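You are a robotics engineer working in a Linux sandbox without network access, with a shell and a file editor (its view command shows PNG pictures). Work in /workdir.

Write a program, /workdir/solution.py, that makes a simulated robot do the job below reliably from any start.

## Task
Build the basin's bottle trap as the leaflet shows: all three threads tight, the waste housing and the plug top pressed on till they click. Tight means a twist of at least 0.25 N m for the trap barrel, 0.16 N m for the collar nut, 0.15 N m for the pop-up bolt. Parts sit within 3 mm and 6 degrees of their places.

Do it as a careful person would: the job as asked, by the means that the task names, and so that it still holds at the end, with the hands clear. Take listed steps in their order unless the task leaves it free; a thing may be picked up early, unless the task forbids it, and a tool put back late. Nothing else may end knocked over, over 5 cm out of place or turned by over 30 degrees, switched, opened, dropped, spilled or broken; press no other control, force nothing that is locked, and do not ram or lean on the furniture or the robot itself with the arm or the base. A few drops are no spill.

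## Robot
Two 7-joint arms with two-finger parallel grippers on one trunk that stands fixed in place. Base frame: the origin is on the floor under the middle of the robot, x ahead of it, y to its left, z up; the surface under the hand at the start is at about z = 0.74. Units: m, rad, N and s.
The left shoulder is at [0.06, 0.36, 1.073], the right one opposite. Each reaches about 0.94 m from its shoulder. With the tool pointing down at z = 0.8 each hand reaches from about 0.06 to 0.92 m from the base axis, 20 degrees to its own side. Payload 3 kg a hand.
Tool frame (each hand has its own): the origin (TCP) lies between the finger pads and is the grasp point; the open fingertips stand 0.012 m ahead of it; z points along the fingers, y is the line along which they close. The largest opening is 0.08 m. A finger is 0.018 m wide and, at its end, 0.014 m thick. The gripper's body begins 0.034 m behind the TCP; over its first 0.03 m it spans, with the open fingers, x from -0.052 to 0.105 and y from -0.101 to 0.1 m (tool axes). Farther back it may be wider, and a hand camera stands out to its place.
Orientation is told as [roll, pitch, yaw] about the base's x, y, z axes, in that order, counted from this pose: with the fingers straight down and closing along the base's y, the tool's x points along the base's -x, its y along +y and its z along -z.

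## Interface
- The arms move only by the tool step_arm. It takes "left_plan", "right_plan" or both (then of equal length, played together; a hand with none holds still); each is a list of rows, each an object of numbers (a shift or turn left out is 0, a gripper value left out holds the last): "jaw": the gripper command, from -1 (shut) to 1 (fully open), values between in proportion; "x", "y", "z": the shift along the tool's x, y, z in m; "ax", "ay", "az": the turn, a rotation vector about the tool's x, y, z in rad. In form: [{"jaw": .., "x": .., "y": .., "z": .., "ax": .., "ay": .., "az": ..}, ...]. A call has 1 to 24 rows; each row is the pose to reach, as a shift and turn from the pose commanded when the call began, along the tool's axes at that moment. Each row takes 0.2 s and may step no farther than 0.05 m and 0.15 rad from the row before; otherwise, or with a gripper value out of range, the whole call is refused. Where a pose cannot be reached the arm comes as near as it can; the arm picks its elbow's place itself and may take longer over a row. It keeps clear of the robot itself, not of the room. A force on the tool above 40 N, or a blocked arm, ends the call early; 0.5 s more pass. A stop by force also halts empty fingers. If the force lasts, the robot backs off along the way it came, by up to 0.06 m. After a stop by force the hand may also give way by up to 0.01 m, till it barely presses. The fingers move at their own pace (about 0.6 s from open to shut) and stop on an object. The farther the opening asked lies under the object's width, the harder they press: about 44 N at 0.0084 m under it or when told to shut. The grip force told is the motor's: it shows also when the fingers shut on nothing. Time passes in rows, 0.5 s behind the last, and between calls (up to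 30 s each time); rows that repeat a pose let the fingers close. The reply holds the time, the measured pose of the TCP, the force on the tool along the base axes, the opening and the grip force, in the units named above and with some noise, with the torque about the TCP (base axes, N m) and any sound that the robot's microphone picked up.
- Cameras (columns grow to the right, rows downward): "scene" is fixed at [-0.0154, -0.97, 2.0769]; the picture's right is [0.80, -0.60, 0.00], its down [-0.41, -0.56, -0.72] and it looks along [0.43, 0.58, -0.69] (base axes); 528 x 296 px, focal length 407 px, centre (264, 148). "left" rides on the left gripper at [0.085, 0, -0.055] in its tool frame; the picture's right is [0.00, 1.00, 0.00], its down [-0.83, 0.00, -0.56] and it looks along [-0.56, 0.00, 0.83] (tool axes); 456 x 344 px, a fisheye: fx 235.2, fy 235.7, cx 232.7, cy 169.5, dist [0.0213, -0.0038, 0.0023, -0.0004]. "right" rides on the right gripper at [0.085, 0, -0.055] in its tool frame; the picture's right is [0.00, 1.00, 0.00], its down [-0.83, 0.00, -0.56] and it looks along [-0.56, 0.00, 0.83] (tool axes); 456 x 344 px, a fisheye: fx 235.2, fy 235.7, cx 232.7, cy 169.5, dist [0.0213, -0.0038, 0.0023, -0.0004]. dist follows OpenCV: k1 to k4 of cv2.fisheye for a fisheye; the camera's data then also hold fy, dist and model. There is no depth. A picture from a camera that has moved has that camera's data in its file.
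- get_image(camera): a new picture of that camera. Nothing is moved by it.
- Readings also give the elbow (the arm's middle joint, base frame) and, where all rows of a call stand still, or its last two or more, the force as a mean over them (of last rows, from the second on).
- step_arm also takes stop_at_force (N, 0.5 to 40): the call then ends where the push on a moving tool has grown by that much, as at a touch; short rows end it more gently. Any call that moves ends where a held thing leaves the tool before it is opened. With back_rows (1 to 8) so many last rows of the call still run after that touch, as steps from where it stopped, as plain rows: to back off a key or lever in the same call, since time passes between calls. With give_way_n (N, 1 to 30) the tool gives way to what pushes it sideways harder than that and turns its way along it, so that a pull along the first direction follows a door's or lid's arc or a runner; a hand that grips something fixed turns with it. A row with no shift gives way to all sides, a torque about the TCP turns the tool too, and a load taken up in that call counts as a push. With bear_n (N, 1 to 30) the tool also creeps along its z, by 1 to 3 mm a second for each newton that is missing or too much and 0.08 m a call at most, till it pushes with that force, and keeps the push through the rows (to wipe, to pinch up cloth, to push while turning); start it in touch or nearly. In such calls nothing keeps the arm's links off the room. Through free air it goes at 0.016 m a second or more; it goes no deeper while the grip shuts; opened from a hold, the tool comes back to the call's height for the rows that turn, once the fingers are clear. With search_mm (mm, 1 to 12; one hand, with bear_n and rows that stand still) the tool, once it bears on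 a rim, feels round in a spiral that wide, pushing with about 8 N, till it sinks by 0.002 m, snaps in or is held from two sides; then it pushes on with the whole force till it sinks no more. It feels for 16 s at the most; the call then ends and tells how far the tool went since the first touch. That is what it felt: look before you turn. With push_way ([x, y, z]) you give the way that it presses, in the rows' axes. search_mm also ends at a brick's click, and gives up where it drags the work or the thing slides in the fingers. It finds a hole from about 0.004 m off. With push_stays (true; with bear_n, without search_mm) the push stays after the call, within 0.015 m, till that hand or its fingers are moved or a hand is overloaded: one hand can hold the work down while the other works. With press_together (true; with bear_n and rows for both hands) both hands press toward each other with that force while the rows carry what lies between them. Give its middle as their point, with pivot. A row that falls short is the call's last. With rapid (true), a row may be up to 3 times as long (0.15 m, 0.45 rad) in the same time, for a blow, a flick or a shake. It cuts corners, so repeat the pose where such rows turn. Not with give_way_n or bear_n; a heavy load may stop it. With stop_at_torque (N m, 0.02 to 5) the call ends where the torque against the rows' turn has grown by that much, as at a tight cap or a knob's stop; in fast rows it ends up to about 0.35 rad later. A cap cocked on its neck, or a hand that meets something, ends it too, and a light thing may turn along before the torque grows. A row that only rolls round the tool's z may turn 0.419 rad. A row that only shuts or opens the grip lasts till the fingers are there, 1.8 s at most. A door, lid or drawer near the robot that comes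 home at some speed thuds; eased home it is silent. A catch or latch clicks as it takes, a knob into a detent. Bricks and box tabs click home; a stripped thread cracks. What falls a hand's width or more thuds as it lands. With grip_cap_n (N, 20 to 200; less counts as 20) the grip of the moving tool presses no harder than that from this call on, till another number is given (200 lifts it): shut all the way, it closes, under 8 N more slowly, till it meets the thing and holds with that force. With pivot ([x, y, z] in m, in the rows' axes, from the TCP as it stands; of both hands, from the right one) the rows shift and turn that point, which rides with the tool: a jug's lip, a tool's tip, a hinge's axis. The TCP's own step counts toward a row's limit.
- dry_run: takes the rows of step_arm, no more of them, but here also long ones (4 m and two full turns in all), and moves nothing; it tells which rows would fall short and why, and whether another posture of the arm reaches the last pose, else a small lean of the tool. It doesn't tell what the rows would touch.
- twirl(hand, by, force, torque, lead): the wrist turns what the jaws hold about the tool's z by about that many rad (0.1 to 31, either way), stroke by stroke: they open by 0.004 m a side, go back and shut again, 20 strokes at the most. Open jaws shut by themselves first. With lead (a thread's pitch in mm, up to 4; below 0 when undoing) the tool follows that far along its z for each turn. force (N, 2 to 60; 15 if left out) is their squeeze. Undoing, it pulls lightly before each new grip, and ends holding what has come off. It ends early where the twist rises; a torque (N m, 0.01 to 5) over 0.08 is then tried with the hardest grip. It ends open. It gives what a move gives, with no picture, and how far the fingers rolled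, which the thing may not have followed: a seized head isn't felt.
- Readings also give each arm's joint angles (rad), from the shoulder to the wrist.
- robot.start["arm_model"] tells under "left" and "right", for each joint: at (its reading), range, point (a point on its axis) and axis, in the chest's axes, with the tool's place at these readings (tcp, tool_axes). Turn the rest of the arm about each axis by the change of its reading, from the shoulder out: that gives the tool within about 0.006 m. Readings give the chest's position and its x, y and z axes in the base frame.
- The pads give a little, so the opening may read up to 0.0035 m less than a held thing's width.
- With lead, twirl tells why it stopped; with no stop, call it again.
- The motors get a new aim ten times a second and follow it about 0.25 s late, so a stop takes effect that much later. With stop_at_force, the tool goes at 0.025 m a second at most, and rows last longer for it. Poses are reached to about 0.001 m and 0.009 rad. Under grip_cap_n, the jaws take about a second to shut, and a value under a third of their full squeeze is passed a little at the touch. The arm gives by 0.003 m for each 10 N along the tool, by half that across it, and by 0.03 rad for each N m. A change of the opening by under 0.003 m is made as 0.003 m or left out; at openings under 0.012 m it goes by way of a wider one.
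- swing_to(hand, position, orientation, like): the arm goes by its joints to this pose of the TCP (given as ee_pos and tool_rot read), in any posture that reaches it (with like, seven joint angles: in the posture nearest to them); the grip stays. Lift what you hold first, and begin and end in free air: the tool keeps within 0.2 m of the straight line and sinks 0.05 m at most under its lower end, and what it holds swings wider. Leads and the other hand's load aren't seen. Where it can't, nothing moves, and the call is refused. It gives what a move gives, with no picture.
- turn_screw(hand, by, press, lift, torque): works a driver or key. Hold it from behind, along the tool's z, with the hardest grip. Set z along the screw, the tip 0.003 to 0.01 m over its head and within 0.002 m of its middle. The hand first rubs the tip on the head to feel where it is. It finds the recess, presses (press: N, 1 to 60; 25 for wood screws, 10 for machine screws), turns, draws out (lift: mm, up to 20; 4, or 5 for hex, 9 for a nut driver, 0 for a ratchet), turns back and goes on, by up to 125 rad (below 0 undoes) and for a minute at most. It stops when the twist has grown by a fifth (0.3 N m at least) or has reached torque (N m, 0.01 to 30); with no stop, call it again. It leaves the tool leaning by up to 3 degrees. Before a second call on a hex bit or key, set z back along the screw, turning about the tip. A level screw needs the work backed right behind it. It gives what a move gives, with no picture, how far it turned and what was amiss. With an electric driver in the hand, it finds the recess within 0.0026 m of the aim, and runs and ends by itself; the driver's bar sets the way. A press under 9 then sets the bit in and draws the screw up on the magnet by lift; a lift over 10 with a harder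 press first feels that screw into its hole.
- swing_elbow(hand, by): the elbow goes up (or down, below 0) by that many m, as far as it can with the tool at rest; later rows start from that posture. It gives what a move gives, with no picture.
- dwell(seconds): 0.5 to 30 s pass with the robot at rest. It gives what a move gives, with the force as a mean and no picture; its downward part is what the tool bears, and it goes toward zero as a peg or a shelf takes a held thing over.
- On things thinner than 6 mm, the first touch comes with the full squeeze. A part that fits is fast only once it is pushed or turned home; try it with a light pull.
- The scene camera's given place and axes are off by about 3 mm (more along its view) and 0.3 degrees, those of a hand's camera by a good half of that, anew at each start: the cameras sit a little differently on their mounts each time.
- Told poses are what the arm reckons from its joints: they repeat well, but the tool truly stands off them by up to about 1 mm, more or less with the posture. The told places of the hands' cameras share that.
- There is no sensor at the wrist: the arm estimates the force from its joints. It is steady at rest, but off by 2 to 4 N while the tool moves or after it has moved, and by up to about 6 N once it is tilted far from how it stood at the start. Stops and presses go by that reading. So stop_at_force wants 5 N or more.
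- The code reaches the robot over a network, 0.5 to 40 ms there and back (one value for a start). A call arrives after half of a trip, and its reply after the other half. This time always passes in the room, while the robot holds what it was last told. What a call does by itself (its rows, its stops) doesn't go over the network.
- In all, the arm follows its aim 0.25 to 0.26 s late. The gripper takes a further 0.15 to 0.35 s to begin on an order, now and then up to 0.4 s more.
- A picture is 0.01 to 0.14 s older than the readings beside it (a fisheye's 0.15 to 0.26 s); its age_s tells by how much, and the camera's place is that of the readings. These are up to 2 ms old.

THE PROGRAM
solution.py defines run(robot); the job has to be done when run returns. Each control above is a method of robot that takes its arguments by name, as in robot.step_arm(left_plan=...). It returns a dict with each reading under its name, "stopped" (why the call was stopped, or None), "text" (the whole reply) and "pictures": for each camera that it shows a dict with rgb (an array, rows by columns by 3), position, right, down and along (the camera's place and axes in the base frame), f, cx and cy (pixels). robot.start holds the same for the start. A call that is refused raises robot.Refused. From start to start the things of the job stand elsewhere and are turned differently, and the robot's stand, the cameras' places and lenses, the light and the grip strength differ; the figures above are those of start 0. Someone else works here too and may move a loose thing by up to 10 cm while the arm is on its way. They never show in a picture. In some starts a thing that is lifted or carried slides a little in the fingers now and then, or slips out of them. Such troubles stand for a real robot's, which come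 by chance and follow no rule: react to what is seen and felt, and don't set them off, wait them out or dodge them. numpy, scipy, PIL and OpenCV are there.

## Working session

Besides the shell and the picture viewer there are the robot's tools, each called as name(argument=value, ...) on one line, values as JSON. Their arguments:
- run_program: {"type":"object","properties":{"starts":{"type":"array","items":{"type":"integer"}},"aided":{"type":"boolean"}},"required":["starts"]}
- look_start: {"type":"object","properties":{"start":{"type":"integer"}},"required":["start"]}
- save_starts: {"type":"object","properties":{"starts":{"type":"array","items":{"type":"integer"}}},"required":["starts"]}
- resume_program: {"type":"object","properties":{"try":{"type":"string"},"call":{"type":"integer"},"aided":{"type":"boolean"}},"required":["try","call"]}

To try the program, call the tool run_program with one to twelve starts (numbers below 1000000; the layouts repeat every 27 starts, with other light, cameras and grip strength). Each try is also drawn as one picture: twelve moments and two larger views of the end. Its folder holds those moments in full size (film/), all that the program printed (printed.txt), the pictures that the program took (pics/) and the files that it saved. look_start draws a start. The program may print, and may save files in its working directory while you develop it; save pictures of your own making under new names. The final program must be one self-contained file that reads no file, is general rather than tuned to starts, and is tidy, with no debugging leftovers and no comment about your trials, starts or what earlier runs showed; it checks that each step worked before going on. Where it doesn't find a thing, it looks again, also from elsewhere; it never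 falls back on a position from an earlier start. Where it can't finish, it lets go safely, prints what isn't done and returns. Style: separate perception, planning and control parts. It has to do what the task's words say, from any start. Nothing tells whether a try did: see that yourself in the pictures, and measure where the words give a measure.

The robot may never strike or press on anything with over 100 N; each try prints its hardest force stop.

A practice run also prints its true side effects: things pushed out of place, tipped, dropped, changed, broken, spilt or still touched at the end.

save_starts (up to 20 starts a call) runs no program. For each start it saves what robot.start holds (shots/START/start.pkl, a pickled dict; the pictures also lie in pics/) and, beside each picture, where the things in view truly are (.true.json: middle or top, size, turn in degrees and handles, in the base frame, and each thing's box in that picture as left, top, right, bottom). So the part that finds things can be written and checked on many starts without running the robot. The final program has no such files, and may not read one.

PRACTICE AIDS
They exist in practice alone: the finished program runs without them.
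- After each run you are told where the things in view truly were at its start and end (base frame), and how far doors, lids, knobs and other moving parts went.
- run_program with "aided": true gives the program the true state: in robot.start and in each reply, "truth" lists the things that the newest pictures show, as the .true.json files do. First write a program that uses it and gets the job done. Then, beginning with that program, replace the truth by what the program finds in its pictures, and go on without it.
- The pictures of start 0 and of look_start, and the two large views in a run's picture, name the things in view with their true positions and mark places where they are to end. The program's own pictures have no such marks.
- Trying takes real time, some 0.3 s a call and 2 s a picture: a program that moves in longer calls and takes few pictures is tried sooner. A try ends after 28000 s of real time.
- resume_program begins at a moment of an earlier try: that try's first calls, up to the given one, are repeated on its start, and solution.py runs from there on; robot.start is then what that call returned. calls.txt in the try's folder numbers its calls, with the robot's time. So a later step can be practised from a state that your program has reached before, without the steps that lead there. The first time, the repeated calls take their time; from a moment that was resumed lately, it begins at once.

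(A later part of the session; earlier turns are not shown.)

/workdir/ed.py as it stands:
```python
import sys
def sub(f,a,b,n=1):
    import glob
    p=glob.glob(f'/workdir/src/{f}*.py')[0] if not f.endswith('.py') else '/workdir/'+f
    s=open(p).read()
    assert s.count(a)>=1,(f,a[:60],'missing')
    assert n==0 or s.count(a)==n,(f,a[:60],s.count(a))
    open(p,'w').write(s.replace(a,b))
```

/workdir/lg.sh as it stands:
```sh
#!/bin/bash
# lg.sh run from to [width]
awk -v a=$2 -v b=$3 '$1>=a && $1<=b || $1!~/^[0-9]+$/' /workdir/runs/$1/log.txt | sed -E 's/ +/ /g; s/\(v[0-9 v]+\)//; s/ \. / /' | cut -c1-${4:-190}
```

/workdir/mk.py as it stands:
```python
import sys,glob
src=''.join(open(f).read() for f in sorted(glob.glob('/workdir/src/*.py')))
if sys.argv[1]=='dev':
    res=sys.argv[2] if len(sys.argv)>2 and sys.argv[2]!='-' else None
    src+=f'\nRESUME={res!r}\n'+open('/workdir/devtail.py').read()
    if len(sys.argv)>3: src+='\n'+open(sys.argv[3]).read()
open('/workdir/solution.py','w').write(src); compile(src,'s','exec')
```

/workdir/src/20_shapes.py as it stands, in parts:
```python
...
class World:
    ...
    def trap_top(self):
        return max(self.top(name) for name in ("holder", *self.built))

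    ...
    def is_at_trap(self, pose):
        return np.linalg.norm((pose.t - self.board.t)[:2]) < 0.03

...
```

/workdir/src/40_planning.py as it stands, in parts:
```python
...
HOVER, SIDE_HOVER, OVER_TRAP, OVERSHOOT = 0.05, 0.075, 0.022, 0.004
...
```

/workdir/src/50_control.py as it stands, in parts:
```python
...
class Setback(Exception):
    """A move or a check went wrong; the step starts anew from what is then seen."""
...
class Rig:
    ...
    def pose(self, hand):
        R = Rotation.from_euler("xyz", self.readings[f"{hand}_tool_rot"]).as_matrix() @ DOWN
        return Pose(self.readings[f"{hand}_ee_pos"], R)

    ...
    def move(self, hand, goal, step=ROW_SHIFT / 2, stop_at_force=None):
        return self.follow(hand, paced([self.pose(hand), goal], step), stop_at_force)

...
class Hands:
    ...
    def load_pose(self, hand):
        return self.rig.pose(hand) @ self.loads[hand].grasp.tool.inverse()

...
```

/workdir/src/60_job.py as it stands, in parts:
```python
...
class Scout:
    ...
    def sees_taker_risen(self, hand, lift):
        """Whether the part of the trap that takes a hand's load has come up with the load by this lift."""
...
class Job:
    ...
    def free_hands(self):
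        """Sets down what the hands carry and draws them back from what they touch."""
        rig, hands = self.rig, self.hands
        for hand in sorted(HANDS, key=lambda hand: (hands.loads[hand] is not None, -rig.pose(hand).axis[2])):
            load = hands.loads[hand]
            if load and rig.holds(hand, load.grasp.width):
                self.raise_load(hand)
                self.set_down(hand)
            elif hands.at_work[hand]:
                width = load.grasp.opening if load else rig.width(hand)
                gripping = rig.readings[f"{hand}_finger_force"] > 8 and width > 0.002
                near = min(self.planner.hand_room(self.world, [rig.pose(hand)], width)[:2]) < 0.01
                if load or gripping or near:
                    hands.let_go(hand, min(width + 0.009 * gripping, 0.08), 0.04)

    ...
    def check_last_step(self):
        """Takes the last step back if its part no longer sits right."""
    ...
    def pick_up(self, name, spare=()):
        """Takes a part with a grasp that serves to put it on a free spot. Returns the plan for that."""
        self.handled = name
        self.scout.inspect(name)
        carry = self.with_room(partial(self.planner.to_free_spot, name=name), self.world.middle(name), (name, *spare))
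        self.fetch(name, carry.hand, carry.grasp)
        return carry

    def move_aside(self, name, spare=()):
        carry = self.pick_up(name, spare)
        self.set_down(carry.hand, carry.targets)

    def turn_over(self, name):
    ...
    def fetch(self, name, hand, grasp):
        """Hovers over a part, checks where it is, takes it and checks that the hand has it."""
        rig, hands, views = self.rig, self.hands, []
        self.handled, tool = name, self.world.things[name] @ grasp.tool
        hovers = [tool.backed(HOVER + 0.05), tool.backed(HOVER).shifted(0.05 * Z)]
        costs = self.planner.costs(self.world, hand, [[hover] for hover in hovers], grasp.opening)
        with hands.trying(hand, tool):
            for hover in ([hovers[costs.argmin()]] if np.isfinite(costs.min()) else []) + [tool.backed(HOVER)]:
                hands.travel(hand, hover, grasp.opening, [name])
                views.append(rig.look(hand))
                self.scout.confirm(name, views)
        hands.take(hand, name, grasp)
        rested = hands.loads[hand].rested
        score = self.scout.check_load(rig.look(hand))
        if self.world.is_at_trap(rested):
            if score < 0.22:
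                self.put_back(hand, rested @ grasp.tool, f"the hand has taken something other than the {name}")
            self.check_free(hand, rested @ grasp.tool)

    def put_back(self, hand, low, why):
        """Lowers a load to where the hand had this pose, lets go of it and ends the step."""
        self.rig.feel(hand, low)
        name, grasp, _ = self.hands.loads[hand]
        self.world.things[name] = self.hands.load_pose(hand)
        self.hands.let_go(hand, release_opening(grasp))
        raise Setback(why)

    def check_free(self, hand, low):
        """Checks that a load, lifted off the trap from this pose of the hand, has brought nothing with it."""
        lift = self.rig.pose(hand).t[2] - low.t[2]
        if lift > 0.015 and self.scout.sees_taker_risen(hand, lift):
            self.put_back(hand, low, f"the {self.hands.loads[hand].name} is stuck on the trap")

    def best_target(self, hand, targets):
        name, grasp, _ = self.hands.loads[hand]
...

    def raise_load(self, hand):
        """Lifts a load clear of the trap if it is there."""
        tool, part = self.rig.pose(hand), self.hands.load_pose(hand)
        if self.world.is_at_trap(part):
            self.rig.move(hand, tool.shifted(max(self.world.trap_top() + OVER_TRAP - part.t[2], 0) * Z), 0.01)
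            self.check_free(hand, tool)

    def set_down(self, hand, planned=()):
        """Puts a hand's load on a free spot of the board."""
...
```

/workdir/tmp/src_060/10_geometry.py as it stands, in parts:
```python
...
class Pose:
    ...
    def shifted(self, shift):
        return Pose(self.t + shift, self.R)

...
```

```bash
cd /workdir; for r in 061_start364 061_start360; do grep -h 'settle \|sees_taker_risen\|PRINT EXP lift' runs/$r/log.txt | sed 's/<[^>]*>//; s/  */ /g' | cut -c1-110; done; ./lg.sh 061_start364 398 420 170 | grep -v 'swing' | tail -14; ./lg.sh 061_start360 45 70 200 | grep  'bolt'
```

```text
 137 223 PRINT EXP lift loose seal
 198 318 PRINT EXP lift loose barrel
 220 355 settle base 2 -> 0.3087 TRUTH [0.74, -0.029, 0.806] t1 y-89.0
 220 355 settle base 2 -> 0.6929 TRUTH [0.74, -0.029, 0.806] t1 y-89.0
 220 355 sees_taker_risen right 0.02952 -> True 
 331 540 PRINT EXP lift fast barrel
 352 571 settle base 2 -> 0.2888 TRUTH [0.739, -0.031, 0.805] t1 y162.0
 352 571 settle base 2 -> 0.6747 TRUTH [0.739, -0.031, 0.805] t1 y162.0
 352 571 sees_taker_risen right 0.02945 -> True 
 398 640 PRINT EXP lift loose tube
 417 669 settle barrel 2 -> 0.586 TRUTH [0.757, -0.03, 0.831] t0 y-3.0
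 417 669 settle barrel 2 -> 0.2052 TRUTH [0.757, -0.03, 0.831] t0 y-3.0
 417 669 sees_taker_risen left 0.02951 -> False 
 424 702 settle barrel 2 -> 0.5951 TRUTH [0.757, -0.03, 0.831] t0 y-3.0
 424 702 settle barrel 2 -> 0.1504 TRUTH [0.757, -0.03, 0.831] t0 y-3.0
 424 702 sees_taker_risen left 0.0507 -> False 
 536 870 PRINT EXP lift loose nut
 560 912 settle tube 2 -> 0.09436 TRUTH [0.741, -0.03, 0.889] t1 y-106.0
 560 912 settle tube 2 -> 0.5808 TRUTH [0.741, -0.03, 0.889] t1 y-106.0
 560 912 sees_taker_risen left 0.03005 -> True 
 682 1107 PRINT EXP lift fast nut
 698 1132 settle tube 1 -> 0.209 TRUTH [0.74, -0.029, 0.889] t0 y6.0
 698 1132 settle tube 1 -> 0.6015 TRUTH [0.74, -0.029, 0.889] t0 y6.0
 698 1132 sees_taker_risen left 0.02963 -> True 
 745 1192 PRINT EXP lift loose housing
 764 1216 settle tube 2 -> 0.4548 TRUTH [0.74, -0.031, 0.859] t1 y5.0
 764 1216 settle tube 2 -> 0.2543 TRUTH [0.74, -0.031, 0.859] t1 y5.0
 764 1216 sees_taker_risen right 0.02962 -> False 
 820 1292 PRINT EXP lift fast housing
 840 1318 settle tube 2 -> 0.3264 TRUTH [0.74, -0.03, 0.889] t1 y4.0
 840 1318 settle tube 2 -> 0.3718 TRUTH [0.74, -0.03, 0.889] t1 y4.0
 840 1318 sees_taker_risen right 0.02981 -> True 
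 882 1375 PRINT EXP lift loose gasket
 936 1444 PRINT EXP lift loose flange
 955 1467 settle housing 2 -> 0.1089 TRUTH [0.74, -0.03, 0.937] t0 y138.0
 955 1467 settle housing 2 -> 0.3012 TRUTH [0.74, -0.03, 0.937] t0 y138.0
 955 1467 sees_taker_risen right 0.02968 -> True 
1038 1582 PRINT EXP lift loose bolt
1172 1810 PRINT EXP lift fast bolt
1212 1871 PRINT EXP lift loose plug
1232 1897 settle bolt 2 -> 0.5076 TRUTH [0.739, -0.031, 0.941] t0 y168.0
1232 1897 settle bolt 2 -> 0.1281 TRUTH [0.739, -0.031, 0.941] t0 y168.0
1232 1897 sees_taker_risen right 0.03039 -> False 
 163 254 PRINT EXP lift loose seal
 228 379 PRINT EXP lift loose barrel
 250 421 settle base 2 -> 0.2753 TRUTH [0.74, -0.031, 0.806] t1 y-89.0
 250 421 settle base 2 -> 0.6444 TRUTH [0.74, -0.031, 0.806] t1 y-89.0
 250 421 sees_taker_risen right 0.02984 -> True 
 404 655 PRINT EXP lift fast barrel
 427 693 settle base 2 -> 0.3081 TRUTH [0.739, -0.031, 0.805] t0 y-96.0
 427 693 settle base 2 -> 0.6757 TRUTH [0.739, -0.031, 0.805] t0 y-96.0
 427 693 sees_taker_risen right 0.02996 -> True 
 469 758 PRINT EXP lift loose tube
 490 789 settle barrel 2 -> 0.5084 TRUTH [0.733, -0.015, 0.831] t1 y110.0
 490 789 settle barrel 2 -> 0.09451 TRUTH [0.733, -0.015, 0.831] t1 y110.0
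 490 789 sees_taker_risen right 0.03029 -> False 
 604 972 PRINT EXP lift loose nut
 624 999 settle tube 2 -> 0.0466 TRUTH [0.74, -0.03, 0.888] t1 y140.0
 624 999 settle tube 2 -> 0.7195 TRUTH [0.74, -0.03, 0.888] t1 y140.0
 624 999 sees_taker_risen right 0.02993 -> True 
 771 1238 PRINT EXP lift fast nut
 792 1268 settle tube 2 -> 0.226 TRUTH [0.739, -0.031, 0.89] t1 y135.0
 792 1268 settle tube 2 -> 0.378 TRUTH [0.739, -0.031, 0.89] t1 y135.0
 792 1268 sees_taker_risen right 0.02993 -> True 
 839 1333 PRINT EXP lift loose housing
 860 1360 settle tube 2 -> 0.4546 TRUTH [0.74, -0.031, 0.859] t2 y134.0
 860 1360 settle tube 2 -> 0.3269 TRUTH [0.74, -0.031, 0.859] t2 y134.0
 860 1360 sees_taker_risen right 0.02975 -> False 
 924 1445 PRINT EXP lift fast housing
 944 1470 settle tube 2 -> 0.3116 TRUTH [0.74, -0.031, 0.888] t0 y134.0
 944 1470 settle tube 2 -> 0.3858 TRUTH [0.74, -0.031, 0.888] t0 y134.0
 944 1470 sees_taker_risen right 0.0304 -> True 
 987 1526 PRINT EXP lift loose gasket
1041 1597 PRINT EXP lift loose flange
1061 1625 settle housing 2 -> 0.5385 TRUTH [0.74, -0.03, 0.913] t0 y-25.0
1061 1625 settle housing 2 -> 0.2953 TRUTH [0.74, -0.03, 0.913] t0 y-25.0
1061 1625 sees_taker_risen right 0.03023 -> False 
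1132 1726 PRINT EXP lift loose bolt
1365 2078 PRINT EXP lift fast bolt
1402 2134 PRINT EXP lift loose plug
1423 2165 settle bolt 2 -> 0.4528 TRUTH [0.739, -0.031, 0.939] t0 y102.0
1423 2165 settle bolt 2 -> 0.1207 TRUTH [0.739, -0.031, 0.939] t0 y102.0
1423 2165 sees_taker_risen right 0.03015 -> False 
 411 659 hold_as left <-11.6 0.1 86.4 t172.2 x-30>
 412 659 look_at [0.7385, -0.0293, 0.8886] 0.19 2 
 412 659 travel right <762.3 -118.3 938.2 t130.0 x-75> 0.08
 415 665 _leave right
 417 669 settle barrel <739.8 -28.8 795.0 t0.7 x-3> 2 -> 0.586 TRUTH [0.757, -0.03, 0.831] t0 y-3.0
 417 669 settle barrel <739.8 -28.8 824.5 t0.7 x-3> 2 -> 0.2052 TRUTH [0.757, -0.03, 0.831] t0 y-3.0
 417 669 sees_taker_risen left 0.02951 -> False 
 417 669 set_down left [96]
 417 669 travel left <739.3 194.6 865.2 t172.2 x-15>
 417 669 _leave left
 417 669 PRINT While fitting the tube: the left hand has no free way off the board
 417 669 recover
 419 692 look_at [0.7386, -0.0292, 0.939] 0.19 2 
 419 692 travel right <762.4 -118.2 988.6 t130.0 x-75> 0.08
 49 56 search bolt  [0.5123, -0.5009] [0.9673, 0.4391] -> (0.5728 <820.4 -17.5 759.3 t90.0 x48>) mid[0.8002, -0.0396, 0.7593] TRUTH [0.802, -0.037, 0.759] t90 y45.0 
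 49 56 to_trap bolt -> None 
 49 56 move_aside bolt
 49 56 inspect bolt
 55 94 refit bolt <820.4 -17.5 759.3 t90.0 x-132>  -> (0.03064 <813.0 -31.6 765.7 t99.4 x-134>) mid[0.7924, -0.0529, 0.7609] TRUTH [0.772, -0.127, 0.759] t90 y177.0 
 55 94 search bolt  [0.7752, -0.0646] [0.8252, -0.0146] -> (0 None) 
 55 94 PRINT While moving the bolt aside: the bolt is not where it was
 55 94 relocate bolt <820.4 -17.5 759.3 t90.0 x-132>
 55 94 find bolt <820.4 -17.5 759.3 t90.0 x-132>
 61 101 search bolt  [0.6702, -0.1696] [0.9302, 0.0904] -> (0.6 <773.1 -99.5 758.3 t91.1 x109>) mid[0.7717, -0.1295, 0.7577] TRUTH [0.772, -0.127, 0.759] t90 y177.0 
 61 101 move_aside bolt
 61 101 inspect bolt
 67 108 refit bolt <773.1 -99.5 759.6 t91.1 x-93>  -> (0.5631 <773.7 -99.0 758.5 t90.0 x-112>) mid[0.7721, -0.1289, 0.7585] TRUTH [0.772, -0.127, 0.759] t90 y177.0 
 70 112 travel right <771.6 -137.9 861.5 t180.0 x-93> 0.0306 (bolt)
```

```bash
cd /workdir && cat > tmp/e.py <<'EOF'
import sys; sys.path.insert(0,'/workdir')
from ed import sub
sub('60','''            self.check_free(hand, rested @ grasp.tool)
''','''            self.raise_load(hand, rested @ grasp.tool)
''')
sub('60','''    def check_free(self, hand, low):
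        """Checks that a load, lifted off the trap from this pose of the hand, has brought nothing with it."""
        lift = self.rig.pose(hand).t[2] - low.t[2]
        if lift > 0.015 and self.scout.sees_taker_risen(hand, lift):
            self.put_back(hand, low, f"the {self.hands.loads[hand].name} is stuck on the trap")

''','')
sub('60','''    def raise_load(self, hand):
        """Lifts a load clear of the trap if it is there."""
        tool, part = self.rig.pose(hand), self.hands.load_pose(hand)
        if self.world.is_at_trap(part):
            self.rig.move(hand, tool.shifted(max(self.world.trap_top() + OVER_TRAP - part.t[2], 0) * Z), 0.01)
            self.check_free(hand, tool)
''','''    def raise_load(self, hand, low):
        """Lifts a load clear of the trap if it is there, and checks that it has brought nothing up from the low pose."""
        rig, part = self.rig, self.hands.load_pose(hand)
        if self.world.is_at_trap(part):
            rig.move(hand, rig.pose(hand).shifted(max(self.world.trap_top() + OVER_TRAP - part.t[2], 0) * Z), 0.01)
            lift = rig.pose(hand).t[2] - low.t[2]
            if lift > 0.015 and self.scout.sees_taker_risen(hand, lift):
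                self.put_back(hand, low, f"the {self.hands.loads[hand].name} is stuck on the trap")
''')
sub('60','''                self.raise_load(hand)
''','''                self.raise_load(hand, rig.pose(hand))
''')
sub('60','''        carry = self.pick_up(name, spare)
        self.set_down(carry.hand, carry.targets)
''','''        from_trap, steps = self.world.is_at_trap(self.world.things[name]), len(self.done)
        carry = self.pick_up(name, spare)
        self.set_down(carry.hand, carry.targets)
        if from_trap:
            self.check_last_step()
            if len(self.done) < steps:
                raise Setback(f"the step before has come undone with the {name}")
''')
sub('60','''Lifts a load clear of the trap if it is there, and checks that it has brought nothing up from the low pose.''','''Lifts a load clear of the trap if it is there; if it has brought a part up from the low pose, it goes back.''')
EOF
python tmp/e.py; awk 'length>120' src/*.py
```

```text
        """Lifts a load clear of the trap if it is there; if it has brought a part up from the low pose, it goes back."""
```

```bash
cd /workdir && awk 'length>120' src/*.py; grep -n "def raise_load" -A25 src/60_job.py; python tmp/unused.py
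```

```text
        """Lifts a load clear of the trap if it is there; if it has brought a part up from the low pose, it goes back."""
481:    def raise_load(self, hand, low):
482-        """Lifts a load clear of the trap if it is there; if it has brought a part up from the low pose, it goes back."""
483-        rig, part = self.rig, self.hands.load_pose(hand)
484-        if self.world.is_at_trap(part):
485-            rig.move(hand, rig.pose(hand).shifted(max(self.world.trap_top() + OVER_TRAP - part.t[2], 0) * Z), 0.01)
486-            lift = rig.pose(hand).t[2] - low.t[2]
487-            if lift > 0.015 and self.scout.sees_taker_risen(hand, lift):
488-                self.put_back(hand, low, f"the {self.hands.loads[hand].name} is stuck on the trap")
489-
490-    def set_down(self, hand, planned=()):
491-        """Puts a hand's load on a free spot of the board."""
492-        rig, hands, world = self.rig, self.hands, self.world
493-        name, grasp, rested = hands.loads[hand]
494-        target = self.best_target(hand, self.planner.spots_for(world, hand, name, grasp, rested, planned))
495-        hands.travel(hand, (target @ grasp.tool).shifted(0.03 * Z))
496-        rig.feel(hand, (target @ grasp.tool).shifted(-0.006 * Z), 0.003)
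497-        world.lay(name, dropped(name, hands.load_pose(hand), world))
498-        hands.let_go(hand, release_opening(grasp))
499-        self.scout.close_views[name] = views = [rig.look(hand)]
500-        score, pose = refit(name, world.things[name], views, world)
501-        if score < DOUBTFUL:
502-            raise Setback(f"the {name} did not stay where it was put")
503-        world.lay(name, pose)
504-        self.handled = None
505-
506-    def put_on(self, hand, name, targets):
once: ['__matmul__', '__call__']
attr never read: set()
edges {'stride', 'eye'}
hides {'eye'}
undefined: set()
```

```bash
cd /workdir && cat > tmp/e.py <<'EOF'
import sys; sys.path.insert(0,'/workdir')
from ed import sub
sub('60', '"""Lifts a load clear of the trap if it is there; if it has brought a part up from the low pose, it goes back."""', '"""Lifts a load clear of the trap if it is there; one that brings a part up from its low pose goes back."""')
EOF
python tmp/e.py; awk 'length>120' src/*.py; python mk.py dev && cp -r src tmp/src_062 && wc -l solution.py && python -c "import ast;ast.parse(open('solution.py').read())"; tail -30 solution.py
```

```text
2910 solution.py
_trace(Scout,'aim_at',lambda a,r:_f(a[0].world.things[a[1]])+_tr(a[1]),False)
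_install=Job.install
def _i(self,name):
    _log('=====',name,f"real{time.time()-_S['t0']:.0f} cpu{time.process_time():.0f}"); _dump(self); return _install(self,name)
_tighten=Job.tighten
def _t(self,name): _dump(self); return _tighten(self,name)
Job.tighten=_t
def _dump(self):
    w=self.world; P=lambda p:(p.t,p.R)
    pickle.dump(dict(things={k:P(p) for k,p in w.things.items()},board=P(w.board),built=w.built,mounts={h:P(m) for h,m in self.rig.mounts.items()},done=self.done,fastened=self.fastened,at_work=self.hands.at_work,inspected=set(self.scout.close_views),start=_S['start'],n=_S['n'],readings={k:x for k,x in self.rig.readings.items() if k not in('pictures','truth')}),open(f"state{_S['n']}.pkl",'wb'))
Job.install=_i
def run(robot):
    st=pickle.load(open(RESUME,'rb')) if RESUME else None
    if st:
        for k,x in {**st['readings'],**st['start']}.items(): robot.start.setdefault(k,x)
    _S['start']={k:robot.start[k] for k in('arm_model','chest position','chest axes')}
    job=_S['job']=Job(robot); _S['rig']=job.rig
    try:
        try:
            if st:
                w=job.world; w.board=Pose(*st['board']); w.things.update({k:Pose(*p) for k,p in st['things'].items()}); w.built+=st['built']; job.done+=st['done']; job.fastened|=st.get('fastened',set())
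                job.rig.mounts.update({h:Pose(*p) for h,p in st['mounts'].items()}); job.hands.at_work.update(st['at_work']); job.scout.close_views.update({k:[] for k in st['inspected']}); _S['n']=st['n']
                if 'EXTRA' in G: EXTRA(job)
                for name in STEPS:
                    if name not in job.done: job.attempt(lambda:job.build_up_to(name),f'fitting the {name}')
            else: job.build()
        except Setback as s: print(f'Stopping: {s}')
        job.finish()
    except Exception: _print(traceback.format_exc()[-900:]); _log(traceback.format_exc())
    finally: pickle.dump(_S['saved'],open('saved.pkl','wb'))
```

run_program(starts=[378,379,385,389,390,392,393,395,398,400,403,404], aided=true)

```text
start 378: the program ran to its end; ended at 1387 s after 941 calls; force stops 0; side effects: none; picture: runs/062_start378/film.png
truly, at the start (base frame, m): hair sieve middle [0.623, 0.103, 0.777], turned -169.0 degrees; base seal middle [0.672, 0.205, 0.759], turned -90.0 degrees; dip tube middle [0.842, 0.393, 0.797], turned -134.0 degrees; tube washer middle [0.708, 0.365, 0.751], turned 75.0 degrees; waste gasket middle [0.672, -0.155, 0.76], turned -90.0 degrees; strainer flange middle [0.652, -0.299, 0.757], turned 88.0 degrees; trap barrel middle [0.788, 0.153, 0.772], turned 26.0 degrees; collar nut middle [0.64, -0.006, 0.758], turned -40.0 degrees; waste housing middle [0.824, -0.115, 0.769], turned -34.0 degrees; pop-up bolt middle [0.84, -0.322, 0.751], turned 157.0 degrees; plug top middle [0.733, -0.058, 0.758], turned -174.0 degrees; trap base middle [0.74, 0.07, 0.776], turned -90.0 degrees; grey draining board middle [0.74, 0.07, 0.755], turned -90.0 degrees
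truly, at the end (base frame, m): base seal middle [0.74, 0.07, 0.792], turned 104.0 degrees; dip tube middle [0.741, 0.07, 0.859], turned 40.0 degrees; waste gasket middle [0.741, 0.07, 0.933], turned -115.0 degrees; strainer flange middle [0.741, 0.071, 0.931], turned -12.0 degrees; trap barrel middle [0.734, 0.054, 0.831], turned -115.0 degrees; collar nut middle [0.741, 0.07, 0.867], turned 147.0 degrees; waste housing middle [0.741, 0.07, 0.913], turned -58.0 degrees; pop-up bolt middle [0.741, 0.07, 0.941], turned -54.0 degrees; plug top middle [0.741, 0.07, 0.971], turned -173.0 degrees
[337] The barrel is tight with a twist of 0.36 N m
[539] The nut is tight with a twist of 0.28 N m
[702] While fitting the bolt: the right arm fell short of its aim
[867] The bolt is tight with a twist of 0.20 N m
[941] The trap is built

start 379: the program ran to its end; ended at 1334 s after 856 calls; force stops 0; side effects: none; picture: runs/062_start379/film.png
truly, at the start (base frame, m): hair sieve middle [0.774, 0.078, 0.777], turned 88.0 degrees; base seal middle [0.672, 0.105, 0.759], turned -90.0 degrees; dip tube middle [0.688, 0.297, 0.797], turned -105.0 degrees; tube washer middle [0.848, 0.179, 0.751], turned -153.0 degrees; waste gasket middle [0.672, -0.255, 0.76], turned -90.0 degrees; strainer flange middle [0.769, -0.223, 0.757], turned -112.0 degrees; trap barrel middle [0.752, 0.177, 0.772], turned -91.0 degrees; collar nut middle [0.812, -0.118, 0.758], turned 125.0 degrees; waste housing middle [0.618, 0.001, 0.769], turned -108.0 degrees; pop-up bolt middle [0.734, -0.12, 0.759], turned 15.0 degrees; plug top middle [0.804, -0.411, 0.755], turned 15.0 degrees; trap base middle [0.74, -0.03, 0.776], turned -90.0 degrees; grey draining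 board middle [0.74, -0.03, 0.755], turned -90.0 degrees
truly, at the end (base frame, m): base seal middle [0.741, -0.029, 0.792], turned 44.0 degrees; dip tube middle [0.74, -0.029, 0.859], turned 85.0 degrees; waste gasket middle [0.74, -0.029, 0.933], turned -112.0 degrees; strainer flange middle [0.74, -0.029, 0.931], turned -135.0 degrees; trap barrel middle [0.738, -0.046, 0.831], turned -97.0 degrees; collar nut middle [0.74, -0.029, 0.867], turned 4.0 degrees; waste housing middle [0.74, -0.029, 0.913], turned -132.0 degrees; pop-up bolt middle [0.74, -0.029, 0.941], turned 110.0 degrees; plug top middle [0.74, -0.029, 0.971], turned 18.0 degrees
[58] While fitting the sieve: the sieve is not where it was
[264] The barrel is tight with a twist of 0.33 N m
[490] The nut is tight with a twist of 0.21 N m
[633] No view from there: the right hand has no free way
[633] No view from there: the left hand has no free way
[790] The bolt is tight with a twist of 0.20 N m
[856] The trap is built

start 385: the program ran to its end; ended at 1316 s after 854 calls; force stops 0; side effects: none; picture: runs/062_start385/film.png
truly, at the start (base frame, m): hair sieve middle [0.637, 0.0, 0.777], turned -66.0 degrees; base seal middle [0.672, 0.155, 0.759], turned -90.0 degrees; dip tube middle [0.774, 0.129, 0.797], turned -51.0 degrees; tube washer middle [0.743, 0.36, 0.751], turned 114.0 degrees; waste gasket middle [0.672, -0.205, 0.76], turned -90.0 degrees; strainer flange middle [0.789, -0.172, 0.757], turned 176.0 degrees; trap barrel middle [0.62, 0.369, 0.77], turned 153.0 degrees; collar nut middle [0.639, -0.113, 0.758], turned 26.0 degrees; waste housing middle [0.775, -0.067, 0.769], turned 81.0 degrees; pop-up bolt middle [0.706, -0.317, 0.759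], turned 85.0 degrees; plug top middle [0.81, -0.326, 0.758], turned -170.0 degrees; trap base middle [0.74, 0.02, 0.776], turned -90.0 degrees
truly, at the end (base frame, m): base seal middle [0.741, 0.02, 0.792], turned 11.0 degrees; dip tube middle [0.741, 0.021, 0.859], turned 167.0 degrees; waste gasket middle [0.741, 0.019, 0.933], turned -128.0 degrees; strainer flange middle [0.741, 0.019, 0.931], turned 153.0 degrees; trap barrel middle [0.731, 0.006, 0.831], turned -126.0 degrees; collar nut middle [0.741, 0.02, 0.867], turned -99.0 degrees; waste housing middle [0.741, 0.019, 0.913], turned 43.0 degrees; pop-up bolt middle [0.741, 0.019, 0.941], turned 103.0 degrees; plug top middle [0.741, 0.018, 0.971], turned -140.0 degrees
[256] The barrel is tight with a twist of 0.42 N m
[438] The nut is tight with a twist of 0.23 N m
[612] While fitting the bolt: the flange is not to be seen under the bolt
[788] The bolt is tight with a twist of 0.20 N m
[854] The trap is built

start 389: the program ran to its end; ended at 1287 s after 843 calls; force stops 0; side effects: none; picture: runs/062_start389/film.png
truly, at the start (base frame, m): hair sieve middle [0.747, 0.27, 0.777], turned 23.0 degrees; base seal middle [0.672, 0.105, 0.759], turned -90.0 degrees; dip tube middle [0.765, 0.402, 0.756], turned 179.0 degrees; tube washer middle [0.766, 0.171, 0.751], turned 87.0 degrees; waste gasket middle [0.672, -0.255, 0.76], turned -90.0 degrees; strainer flange middle [0.779, -0.261, 0.757], turned 62.0 degrees; trap barrel middle [0.877, 0.276, 0.77], turned 36.0 degrees; collar nut middle [0.641, -0.009, 0.758], turned 72.0 degrees; waste housing middle [0.751, -0.163, 0.769], turned -109.0 degrees; pop-up bolt middle [0.678, -0.149, 0.759], turned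 106.0 degrees; plug top middle [0.815, -0.36, 0.758], turned -166.0 degrees; trap base middle [0.74, -0.03, 0.776], turned -90.0 degrees; grey draining board middle [0.74, -0.03, 0.755], turned -90.0 degrees
truly, at the end (base frame, m): base seal middle [0.741, -0.029, 0.792], turned 32.0 degrees; dip tube middle [0.741, -0.029, 0.859], turned -117.0 degrees; waste gasket middle [0.741, -0.028, 0.933], turned -107.0 degrees; strainer flange middle [0.741, -0.028, 0.931], turned 44.0 degrees; trap barrel middle [0.735, -0.013, 0.831], turned 110.0 degrees; collar nut middle [0.741, -0.029, 0.867], turned -96.0 degrees; waste housing middle [0.741, -0.029, 0.913], turned -128.0 degrees; pop-up bolt middle [0.741, -0.029, 0.941], turned -51.0 degrees; plug top middle [0.741, -0.029, 0.971], turned -159.0 degrees
[262] The barrel is tight with a twist of 0.41 N m
[489] The nut is tight with a twist of 0.35 N m
[781] The bolt is tight with a twist of 0.23 N m
[843] The trap is built

start 390: the program ran to its end; ended at 1433 s after 933 calls; force stops 0; side effects: none; picture: runs/062_start390/film.png
truly, at the start (base frame, m): hair sieve middle [0.778, 0.161, 0.777], turned -32.0 degrees; base seal middle [0.672, 0.205, 0.759], turned -90.0 degrees; dip tube middle [0.742, 0.351, 0.797], turned -166.0 degrees; tube washer middle [0.689, 0.423, 0.751], turned 83.0 degrees; waste gasket middle [0.672, -0.155, 0.76], turned -90.0 degrees; strainer flange middle [0.802, -0.155, 0.757], turned -90.0 degrees; trap barrel middle [0.865, 0.325, 0.772], turned -97.0 degrees; collar nut middle [0.605, -0.084, 0.757], turned 98.0 degrees; waste housing middle [0.75, -0.044, 0.769], turned -75.0 degrees; pop-up bolt middle [0.66, 0.006, 0.759], turned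 -17.0 degrees; plug top middle [0.714, -0.29, 0.758], turned 114.0 degrees; trap base middle [0.74, 0.07, 0.776], turned -90.0 degrees; grey draining board middle [0.74, 0.07, 0.755], turned -90.0 degrees
truly, at the end (base frame, m): base seal middle [0.74, 0.07, 0.792], turned -178.0 degrees; dip tube middle [0.74, 0.07, 0.859], turned 93.0 degrees; waste gasket middle [0.74, 0.07, 0.933], turned -117.0 degrees; strainer flange middle [0.74, 0.071, 0.931], turned -43.0 degrees; trap barrel middle [0.731, 0.056, 0.831], turned -121.0 degrees; collar nut middle [0.74, 0.07, 0.867], turned 20.0 degrees; waste housing middle [0.74, 0.07, 0.913], turned -133.0 degrees; pop-up bolt middle [0.74, 0.07, 0.941], turned -115.0 degrees; plug top middle [0.74, 0.07, 0.971], turned 9.0 degrees
[325] The barrel is tight with a twist of 0.34 N m
[569] The nut is tight with a twist of 0.30 N m
[856] The bolt is tight with a twist of 0.21 N m
[933] The trap is built

start 392: the program ran to its end; ended at 1375 s after 932 calls; force stops 0; side effects: none; picture: runs/062_start392/film.png
truly, at the start (base frame, m): hair sieve middle [0.76, 0.199, 0.777], turned -81.0 degrees; base seal middle [0.672, 0.205, 0.759], turned -90.0 degrees; dip tube middle [0.646, 0.29, 0.797], turned -7.0 degrees; tube washer middle [0.782, 0.448, 0.749], turned -14.0 degrees; waste gasket middle [0.672, -0.155, 0.76], turned -90.0 degrees; strainer flange middle [0.802, -0.155, 0.757], turned -90.0 degrees; trap barrel middle [0.617, 0.385, 0.77], turned 173.0 degrees; collar nut middle [0.647, 0.044, 0.758], turned -94.0 degrees; waste housing middle [0.634, -0.235, 0.77], turned -51.0 degrees; pop-up bolt middle [0.742, -0.008, 0.759], turned -124.0 degrees; plug top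 middle [0.796, -0.282, 0.758], turned 149.0 degrees; trap base middle [0.74, 0.07, 0.776], turned -90.0 degrees; grey draining board middle [0.74, 0.07, 0.755], turned -90.0 degrees
truly, at the end (base frame, m): base seal middle [0.742, 0.07, 0.792], turned 23.0 degrees; dip tube middle [0.741, 0.07, 0.859], turned 81.0 degrees; waste gasket middle [0.742, 0.07, 0.933], turned -120.0 degrees; strainer flange middle [0.742, 0.069, 0.931], turned -121.0 degrees; trap barrel middle [0.732, 0.055, 0.831], turned -120.0 degrees; collar nut middle [0.741, 0.07, 0.867], turned 13.0 degrees; waste housing middle [0.741, 0.07, 0.913], turned 130.0 degrees; pop-up bolt middle [0.741, 0.07, 0.941], turned 133.0 degrees; plug top middle [0.741, 0.07, 0.971], turned 159.0 degrees
[347] The barrel is tight with a twist of 0.39 N m
[564] The nut is tight with a twist of 0.22 N m
[604] No view from there: the left hand has no free way
[859] The bolt is tight with a twist of 0.23 N m
[932] The trap is built

start 393: the program ran to its end; ended at 1743 s after 1102 calls; force stops 0; side effects: none; picture: runs/062_start393/film.png
truly, at the start (base frame, m): hair sieve middle [0.691, 0.213, 0.777], turned -33.0 degrees; base seal middle [0.722, 0.105, 0.759], turned -90.0 degrees; dip tube middle [0.838, 0.041, 0.797], turned -164.0 degrees; tube washer middle [0.881, 0.222, 0.751], turned -136.0 degrees; waste gasket middle [0.722, -0.255, 0.76], turned -90.0 degrees; strainer flange middle [0.692, 0.004, 0.757], turned -118.0 degrees; trap barrel middle [0.778, 0.259, 0.772], turned 80.0 degrees; collar nut middle [0.775, -0.343, 0.758], turned 89.0 degrees; waste housing middle [0.819, -0.135, 0.769], turned 123.0 degrees; pop-up bolt middle [0.685, -0.091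, 0.759], turned 30.0 degrees; plug top middle [0.858, -0.388, 0.758], turned 122.0 degrees
truly, at the end (base frame, m): base seal middle [0.791, -0.03, 0.792], turned 18.0 degrees; dip tube middle [0.791, -0.03, 0.859], turned 9.0 degrees; waste gasket middle [0.791, -0.03, 0.933], turned 179.0 degrees; strainer flange middle [0.791, -0.03, 0.931], turned -127.0 degrees; trap barrel middle [0.784, -0.014, 0.831], turned 110.0 degrees; collar nut middle [0.79, -0.03, 0.867], turned -17.0 degrees; waste housing middle [0.791, -0.03, 0.913], turned 78.0 degrees; pop-up bolt middle [0.791, -0.03, 0.941], turned -64.0 degrees; plug top middle [0.791, -0.03, 0.971], turned 166.0 degrees
[103] No view from there: the right hand has no free way
[304] The barrel is tight with a twist of 0.46 N m
[373] While fitting the washer: the left arm fell short of its aim
[448] While fitting the nut: the nut is not where it was
[626] The nut is tight with a twist of 0.46 N m
[729] While fitting the flange: stopped in row 1 (right hand): the held thing left the tool; the commanded pose is now the measured one
[1009] The bolt is tight with a twist of 0.20 N m
[1032] While fitting the plug: stopped in row 14 (right hand): the held thing left the tool; the commanded pose is now the measured one
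[1102] The trap is built

start 395: the program ran to its end; ended at 1693 s after 1011 calls; force stops 0; side effects: none; picture: runs/062_start395/film.png
truly, at the start (base frame, m): hair sieve middle [0.846, 0.233, 0.777], turned 14.0 degrees; base seal middle [0.722, 0.105, 0.759], turned -90.0 degrees; dip tube middle [0.686, 0.308, 0.797], turned 119.0 degrees; tube washer middle [0.916, 0.206, 0.751], turned 164.0 degrees; waste gasket middle [0.722, -0.255, 0.76], turned -90.0 degrees; strainer flange middle [0.834, -0.268, 0.757], turned -84.0 degrees; trap barrel middle [0.764, 0.261, 0.772], turned 101.0 degrees; collar nut middle [0.685, 0.024, 0.758], turned -33.0 degrees; waste housing middle [0.871, -0.03, 0.769], turned 29.0 degrees; pop-up bolt middle [0.777, -0.41, 0.756], turned -122.0 degrees; plug top middle [0.698, -0.411, 0.755], turned 42.0 degrees; trap base middle [0.79, -0.03, 0.776], turned -90.0 degrees; grey draining board middle [0.79, -0.03, 0.755], turned -90.0 degrees
truly, at the end (base frame, m): base seal middle [0.792, -0.03, 0.792], turned -79.0 degrees; dip tube middle [0.791, -0.029, 0.859], turned -164.0 degrees; waste gasket middle [0.792, -0.029, 0.933], turned -173.0 degrees; strainer flange middle [0.791, -0.029, 0.931], turned -47.0 degrees; trap barrel middle [0.791, -0.012, 0.831], turned 89.0 degrees; collar nut middle [0.791, -0.03, 0.867], turned 91.0 degrees; waste housing middle [0.791, -0.029, 0.913], turned -11.0 degrees; pop-up bolt middle [0.791, -0.029, 0.941], turned -109.0 degrees; plug top middle [0.791, -0.029, 0.971], turned 121.0 degrees
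[301] The barrel is tight with a twist of 0.46 N m
[566] The nut is tight with a twist of 0.25 N m
[944] The bolt is tight with a twist of 0.20 N m
[1011] The trap is built

start 398: the program ran to its end; ended at 1294 s after 868 calls; force stops 0; side effects: none; picture: runs/062_start398/film.png
truly, at the start (base frame, m): hair sieve middle [0.758, 0.166, 0.777], turned 126.0 degrees; base seal middle [0.672, 0.105, 0.759], turned -90.0 degrees; dip tube middle [0.781, 0.096, 0.797], turned -118.0 degrees; tube washer middle [0.616, 0.054, 0.751], turned -79.0 degrees; waste gasket middle [0.672, -0.255, 0.76], turned -90.0 degrees; strainer flange middle [0.658, -0.166, 0.757], turned -106.0 degrees; trap barrel middle [0.617, 0.307, 0.771], turned -116.0 degrees; collar nut middle [0.637, -0.051, 0.758], turned 74.0 degrees; waste housing middle [0.767, -0.163, 0.769], turned -86.0 degrees; pop-up bolt middle [0.756, -0.336, 0.759], turned 34.0 degrees; plug top middle [0.758, -0.41, 0.755], turned -22.0 degrees; trap base middle [0.74, -0.03, 0.776], turned -90.0 degrees
truly, at the end (base frame, m): base seal middle [0.741, -0.03, 0.792], turned 108.0 degrees; dip tube middle [0.741, -0.029, 0.859], turned -4.0 degrees; waste gasket middle [0.741, -0.029, 0.933], turned -109.0 degrees; strainer flange middle [0.741, -0.029, 0.931], turned -128.0 degrees; trap barrel middle [0.734, -0.013, 0.831], turned 112.0 degrees; collar nut middle [0.741, -0.029, 0.867], turned -129.0 degrees; waste housing middle [0.741, -0.029, 0.913], turned -107.0 degrees; pop-up bolt middle [0.741, -0.029, 0.941], turned -27.0 degrees; plug top middle [0.741, -0.029, 0.971], turned -22.0 degrees
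[270] The barrel is tight with a twist of 0.46 N m
[496] The nut is tight with a twist of 0.26 N m
[510] While fitting the housing: the housing is not where it was
[795] The bolt is tight with a twist of 0.20 N m
[868] The trap is built

start 400: the program ran to its end; ended at 1355 s after 861 calls; force stops 0; side effects: none; picture: runs/062_start400/film.png
truly, at the start (base frame, m): hair sieve middle [0.811, 0.258, 0.777], turned -66.0 degrees; base seal middle [0.672, 0.205, 0.759], turned -90.0 degrees; dip tube middle [0.84, 0.4, 0.797], turned 31.0 degrees; tube washer middle [0.813, 0.023, 0.751], turned 139.0 degrees; waste gasket middle [0.672, -0.155, 0.76], turned -90.0 degrees; strainer flange middle [0.634, 0.035, 0.757], turned 124.0 degrees; trap barrel middle [0.682, 0.381, 0.772], turned -7.0 degrees; collar nut middle [0.731, -0.239, 0.758], turned 123.0 degrees; waste housing middle [0.818, -0.207, 0.769], turned -80.0 degrees; pop-up bolt middle [0.739, -0.064, 0.759], turned 151.0 degrees; plug top middle [0.824, -0.308, 0.756], turned -137.0 degrees; trap base middle [0.74, 0.07, 0.776], turned -90.0 degrees; grey draining board middle [0.74, 0.07, 0.755], turned -90.0 degrees; bottle trap leaflet middle [1.007, -0.014, 0.873], turned -97.0 degrees
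truly, at the end (base frame, m): base seal middle [0.741, 0.07, 0.792], turned 179.0 degrees; dip tube middle [0.742, 0.07, 0.859], turned 19.0 degrees; waste gasket middle [0.742, 0.069, 0.933], turned -116.0 degrees; strainer flange middle [0.742, 0.069, 0.931], turned 96.0 degrees; trap barrel middle [0.734, 0.054, 0.831], turned -113.0 degrees; collar nut middle [0.741, 0.07, 0.867], turned 164.0 degrees; waste housing middle [0.742, 0.07, 0.913], turned -46.0 degrees; pop-up bolt middle [0.742, 0.07, 0.941], turned 176.0 degrees; plug top middle [0.742, 0.07, 0.971], turned -43.0 degrees
[262] The barrel is tight with a twist of 0.35 N m
[498] The nut is tight with a twist of 0.31 N m
[783] The bolt is tight with a twist of 0.20 N m
[861] The trap is built

start 403: the program ran to its end; ended at 1303 s after 854 calls; force stops 0; side effects: none; picture: runs/062_start403/film.png
truly, at the start (base frame, m): hair sieve middle [0.746, -0.137, 0.777], turned 169.0 degrees; base seal middle [0.672, 0.105, 0.759], turned -90.0 degrees; dip tube middle [0.892, 0.386, 0.756], turned 133.0 degrees; tube washer middle [0.746, 0.319, 0.751], turned 34.0 degrees; waste gasket middle [0.672, -0.255, 0.76], turned -90.0 degrees; strainer flange middle [0.817, -0.08, 0.757], turned 3.0 degrees; trap barrel middle [0.768, 0.205, 0.772], turned 164.0 degrees; collar nut middle [0.665, -0.004, 0.758], turned 17.0 degrees; waste housing middle [0.666, -0.107, 0.769], turned -158.0 degrees; pop-up bolt middle [0.717, -0.39, 0.759], turned 77.0 degrees; plug top middle [0.792, -0.36, 0.758], turned 35.0 degrees; trap base middle [0.74, -0.03, 0.776], turned -90.0 degrees; grey draining board middle [0.74, -0.03, 0.755], turned -90.0 degrees
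truly, at the end (base frame, m): base seal middle [0.741, -0.029, 0.792], turned 153.0 degrees; dip tube middle [0.741, -0.029, 0.859], turned -147.0 degrees; waste gasket middle [0.741, -0.029, 0.933], turned -114.0 degrees; strainer flange middle [0.741, -0.029, 0.931], turned -21.0 degrees; trap barrel middle [0.739, -0.047, 0.831], turned -97.0 degrees; collar nut middle [0.741, -0.03, 0.867], turned -97.0 degrees; waste housing middle [0.741, -0.029, 0.913], turned 178.0 degrees; pop-up bolt middle [0.741, -0.029, 0.941], turned 142.0 degrees; plug top middle [0.741, -0.029, 0.971], turned 28.0 degrees
[282] The barrel is tight with a twist of 0.42 N m
[505] The nut is tight with a twist of 0.40 N m
[789] The bolt is tight with a twist of 0.21 N m
[854] The trap is built

start 404: the program ran to its end; ended at 1348 s after 892 calls; force stops 0; side effects: none; picture: runs/062_start404/film.png
truly, at the start (base frame, m): hair sieve middle [0.78, 0.048, 0.777], turned -81.0 degrees; base seal middle [0.672, 0.105, 0.759], turned -90.0 degrees; dip tube middle [0.818, 0.318, 0.797], turned -157.0 degrees; tube washer middle [0.659, 0.066, 0.751], turned 117.0 degrees; waste gasket middle [0.672, -0.255, 0.76], turned -90.0 degrees; strainer flange middle [0.788, -0.226, 0.757], turned 156.0 degrees; trap barrel middle [0.748, 0.215, 0.772], turned 109.0 degrees; collar nut middle [0.631, -0.153, 0.758], turned 23.0 degrees; waste housing middle [0.824, -0.078, 0.769], turned 170.0 degrees; pop-up bolt middle [0.741, -0.107, 0.759], turned 168.0 degrees; plug top middle [0.815, -0.399, 0.758], turned 123.0 degrees; trap base middle [0.74, -0.03, 0.776], turned -90.0 degrees
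truly, at the end (base frame, m): base seal middle [0.741, -0.029, 0.792], turned -65.0 degrees; dip tube middle [0.741, -0.029, 0.859], turned 175.0 degrees; waste gasket middle [0.741, -0.03, 0.933], turned -113.0 degrees; strainer flange middle [0.741, -0.03, 0.931], turned 131.0 degrees; trap barrel middle [0.736, -0.013, 0.831], turned 107.0 degrees; collar nut middle [0.741, -0.03, 0.867], turned 33.0 degrees; waste housing middle [0.741, -0.029, 0.913], turned 147.0 degrees; pop-up bolt middle [0.741, -0.029, 0.941], turned 102.0 degrees; plug top middle [0.741, -0.029, 0.971], turned 119.0 degrees
[326] The barrel is tight with a twist of 0.42 N m
[546] The nut is tight with a twist of 0.23 N m
[821] The bolt is tight with a twist of 0.20 N m
[892] The trap is built
```

```bash
cd /workdir && python mk.py final && wc -l solution.py && grep -n -i "truth\|pickle\|open(" solution.py | head; python -c "import ast;ast.parse(open('solution.py').read())"; cp solution.py tmp/solution_063.py; tail -20 solution.py
```

```text
2801 solution.py
    def finish(self):
        """Frees the hands, takes them off the board and tells what is left undone."""
        for _ in range(3):
            try:
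                self.free_hands()
                self.hands.park_both()
                break
            except Setback as setback:
                print(f"While clearing the hands: {setback}")
        left = [name for name in STEPS if name not in self.done]
        print(f"Not done: {', '.join(left)}" if left else "The trap is built")


def run(robot):
    job = Job(robot)
    try:
        job.build()
    except Exception as trouble:
        print(f"Stopping: {trouble}")
    job.finish()
```

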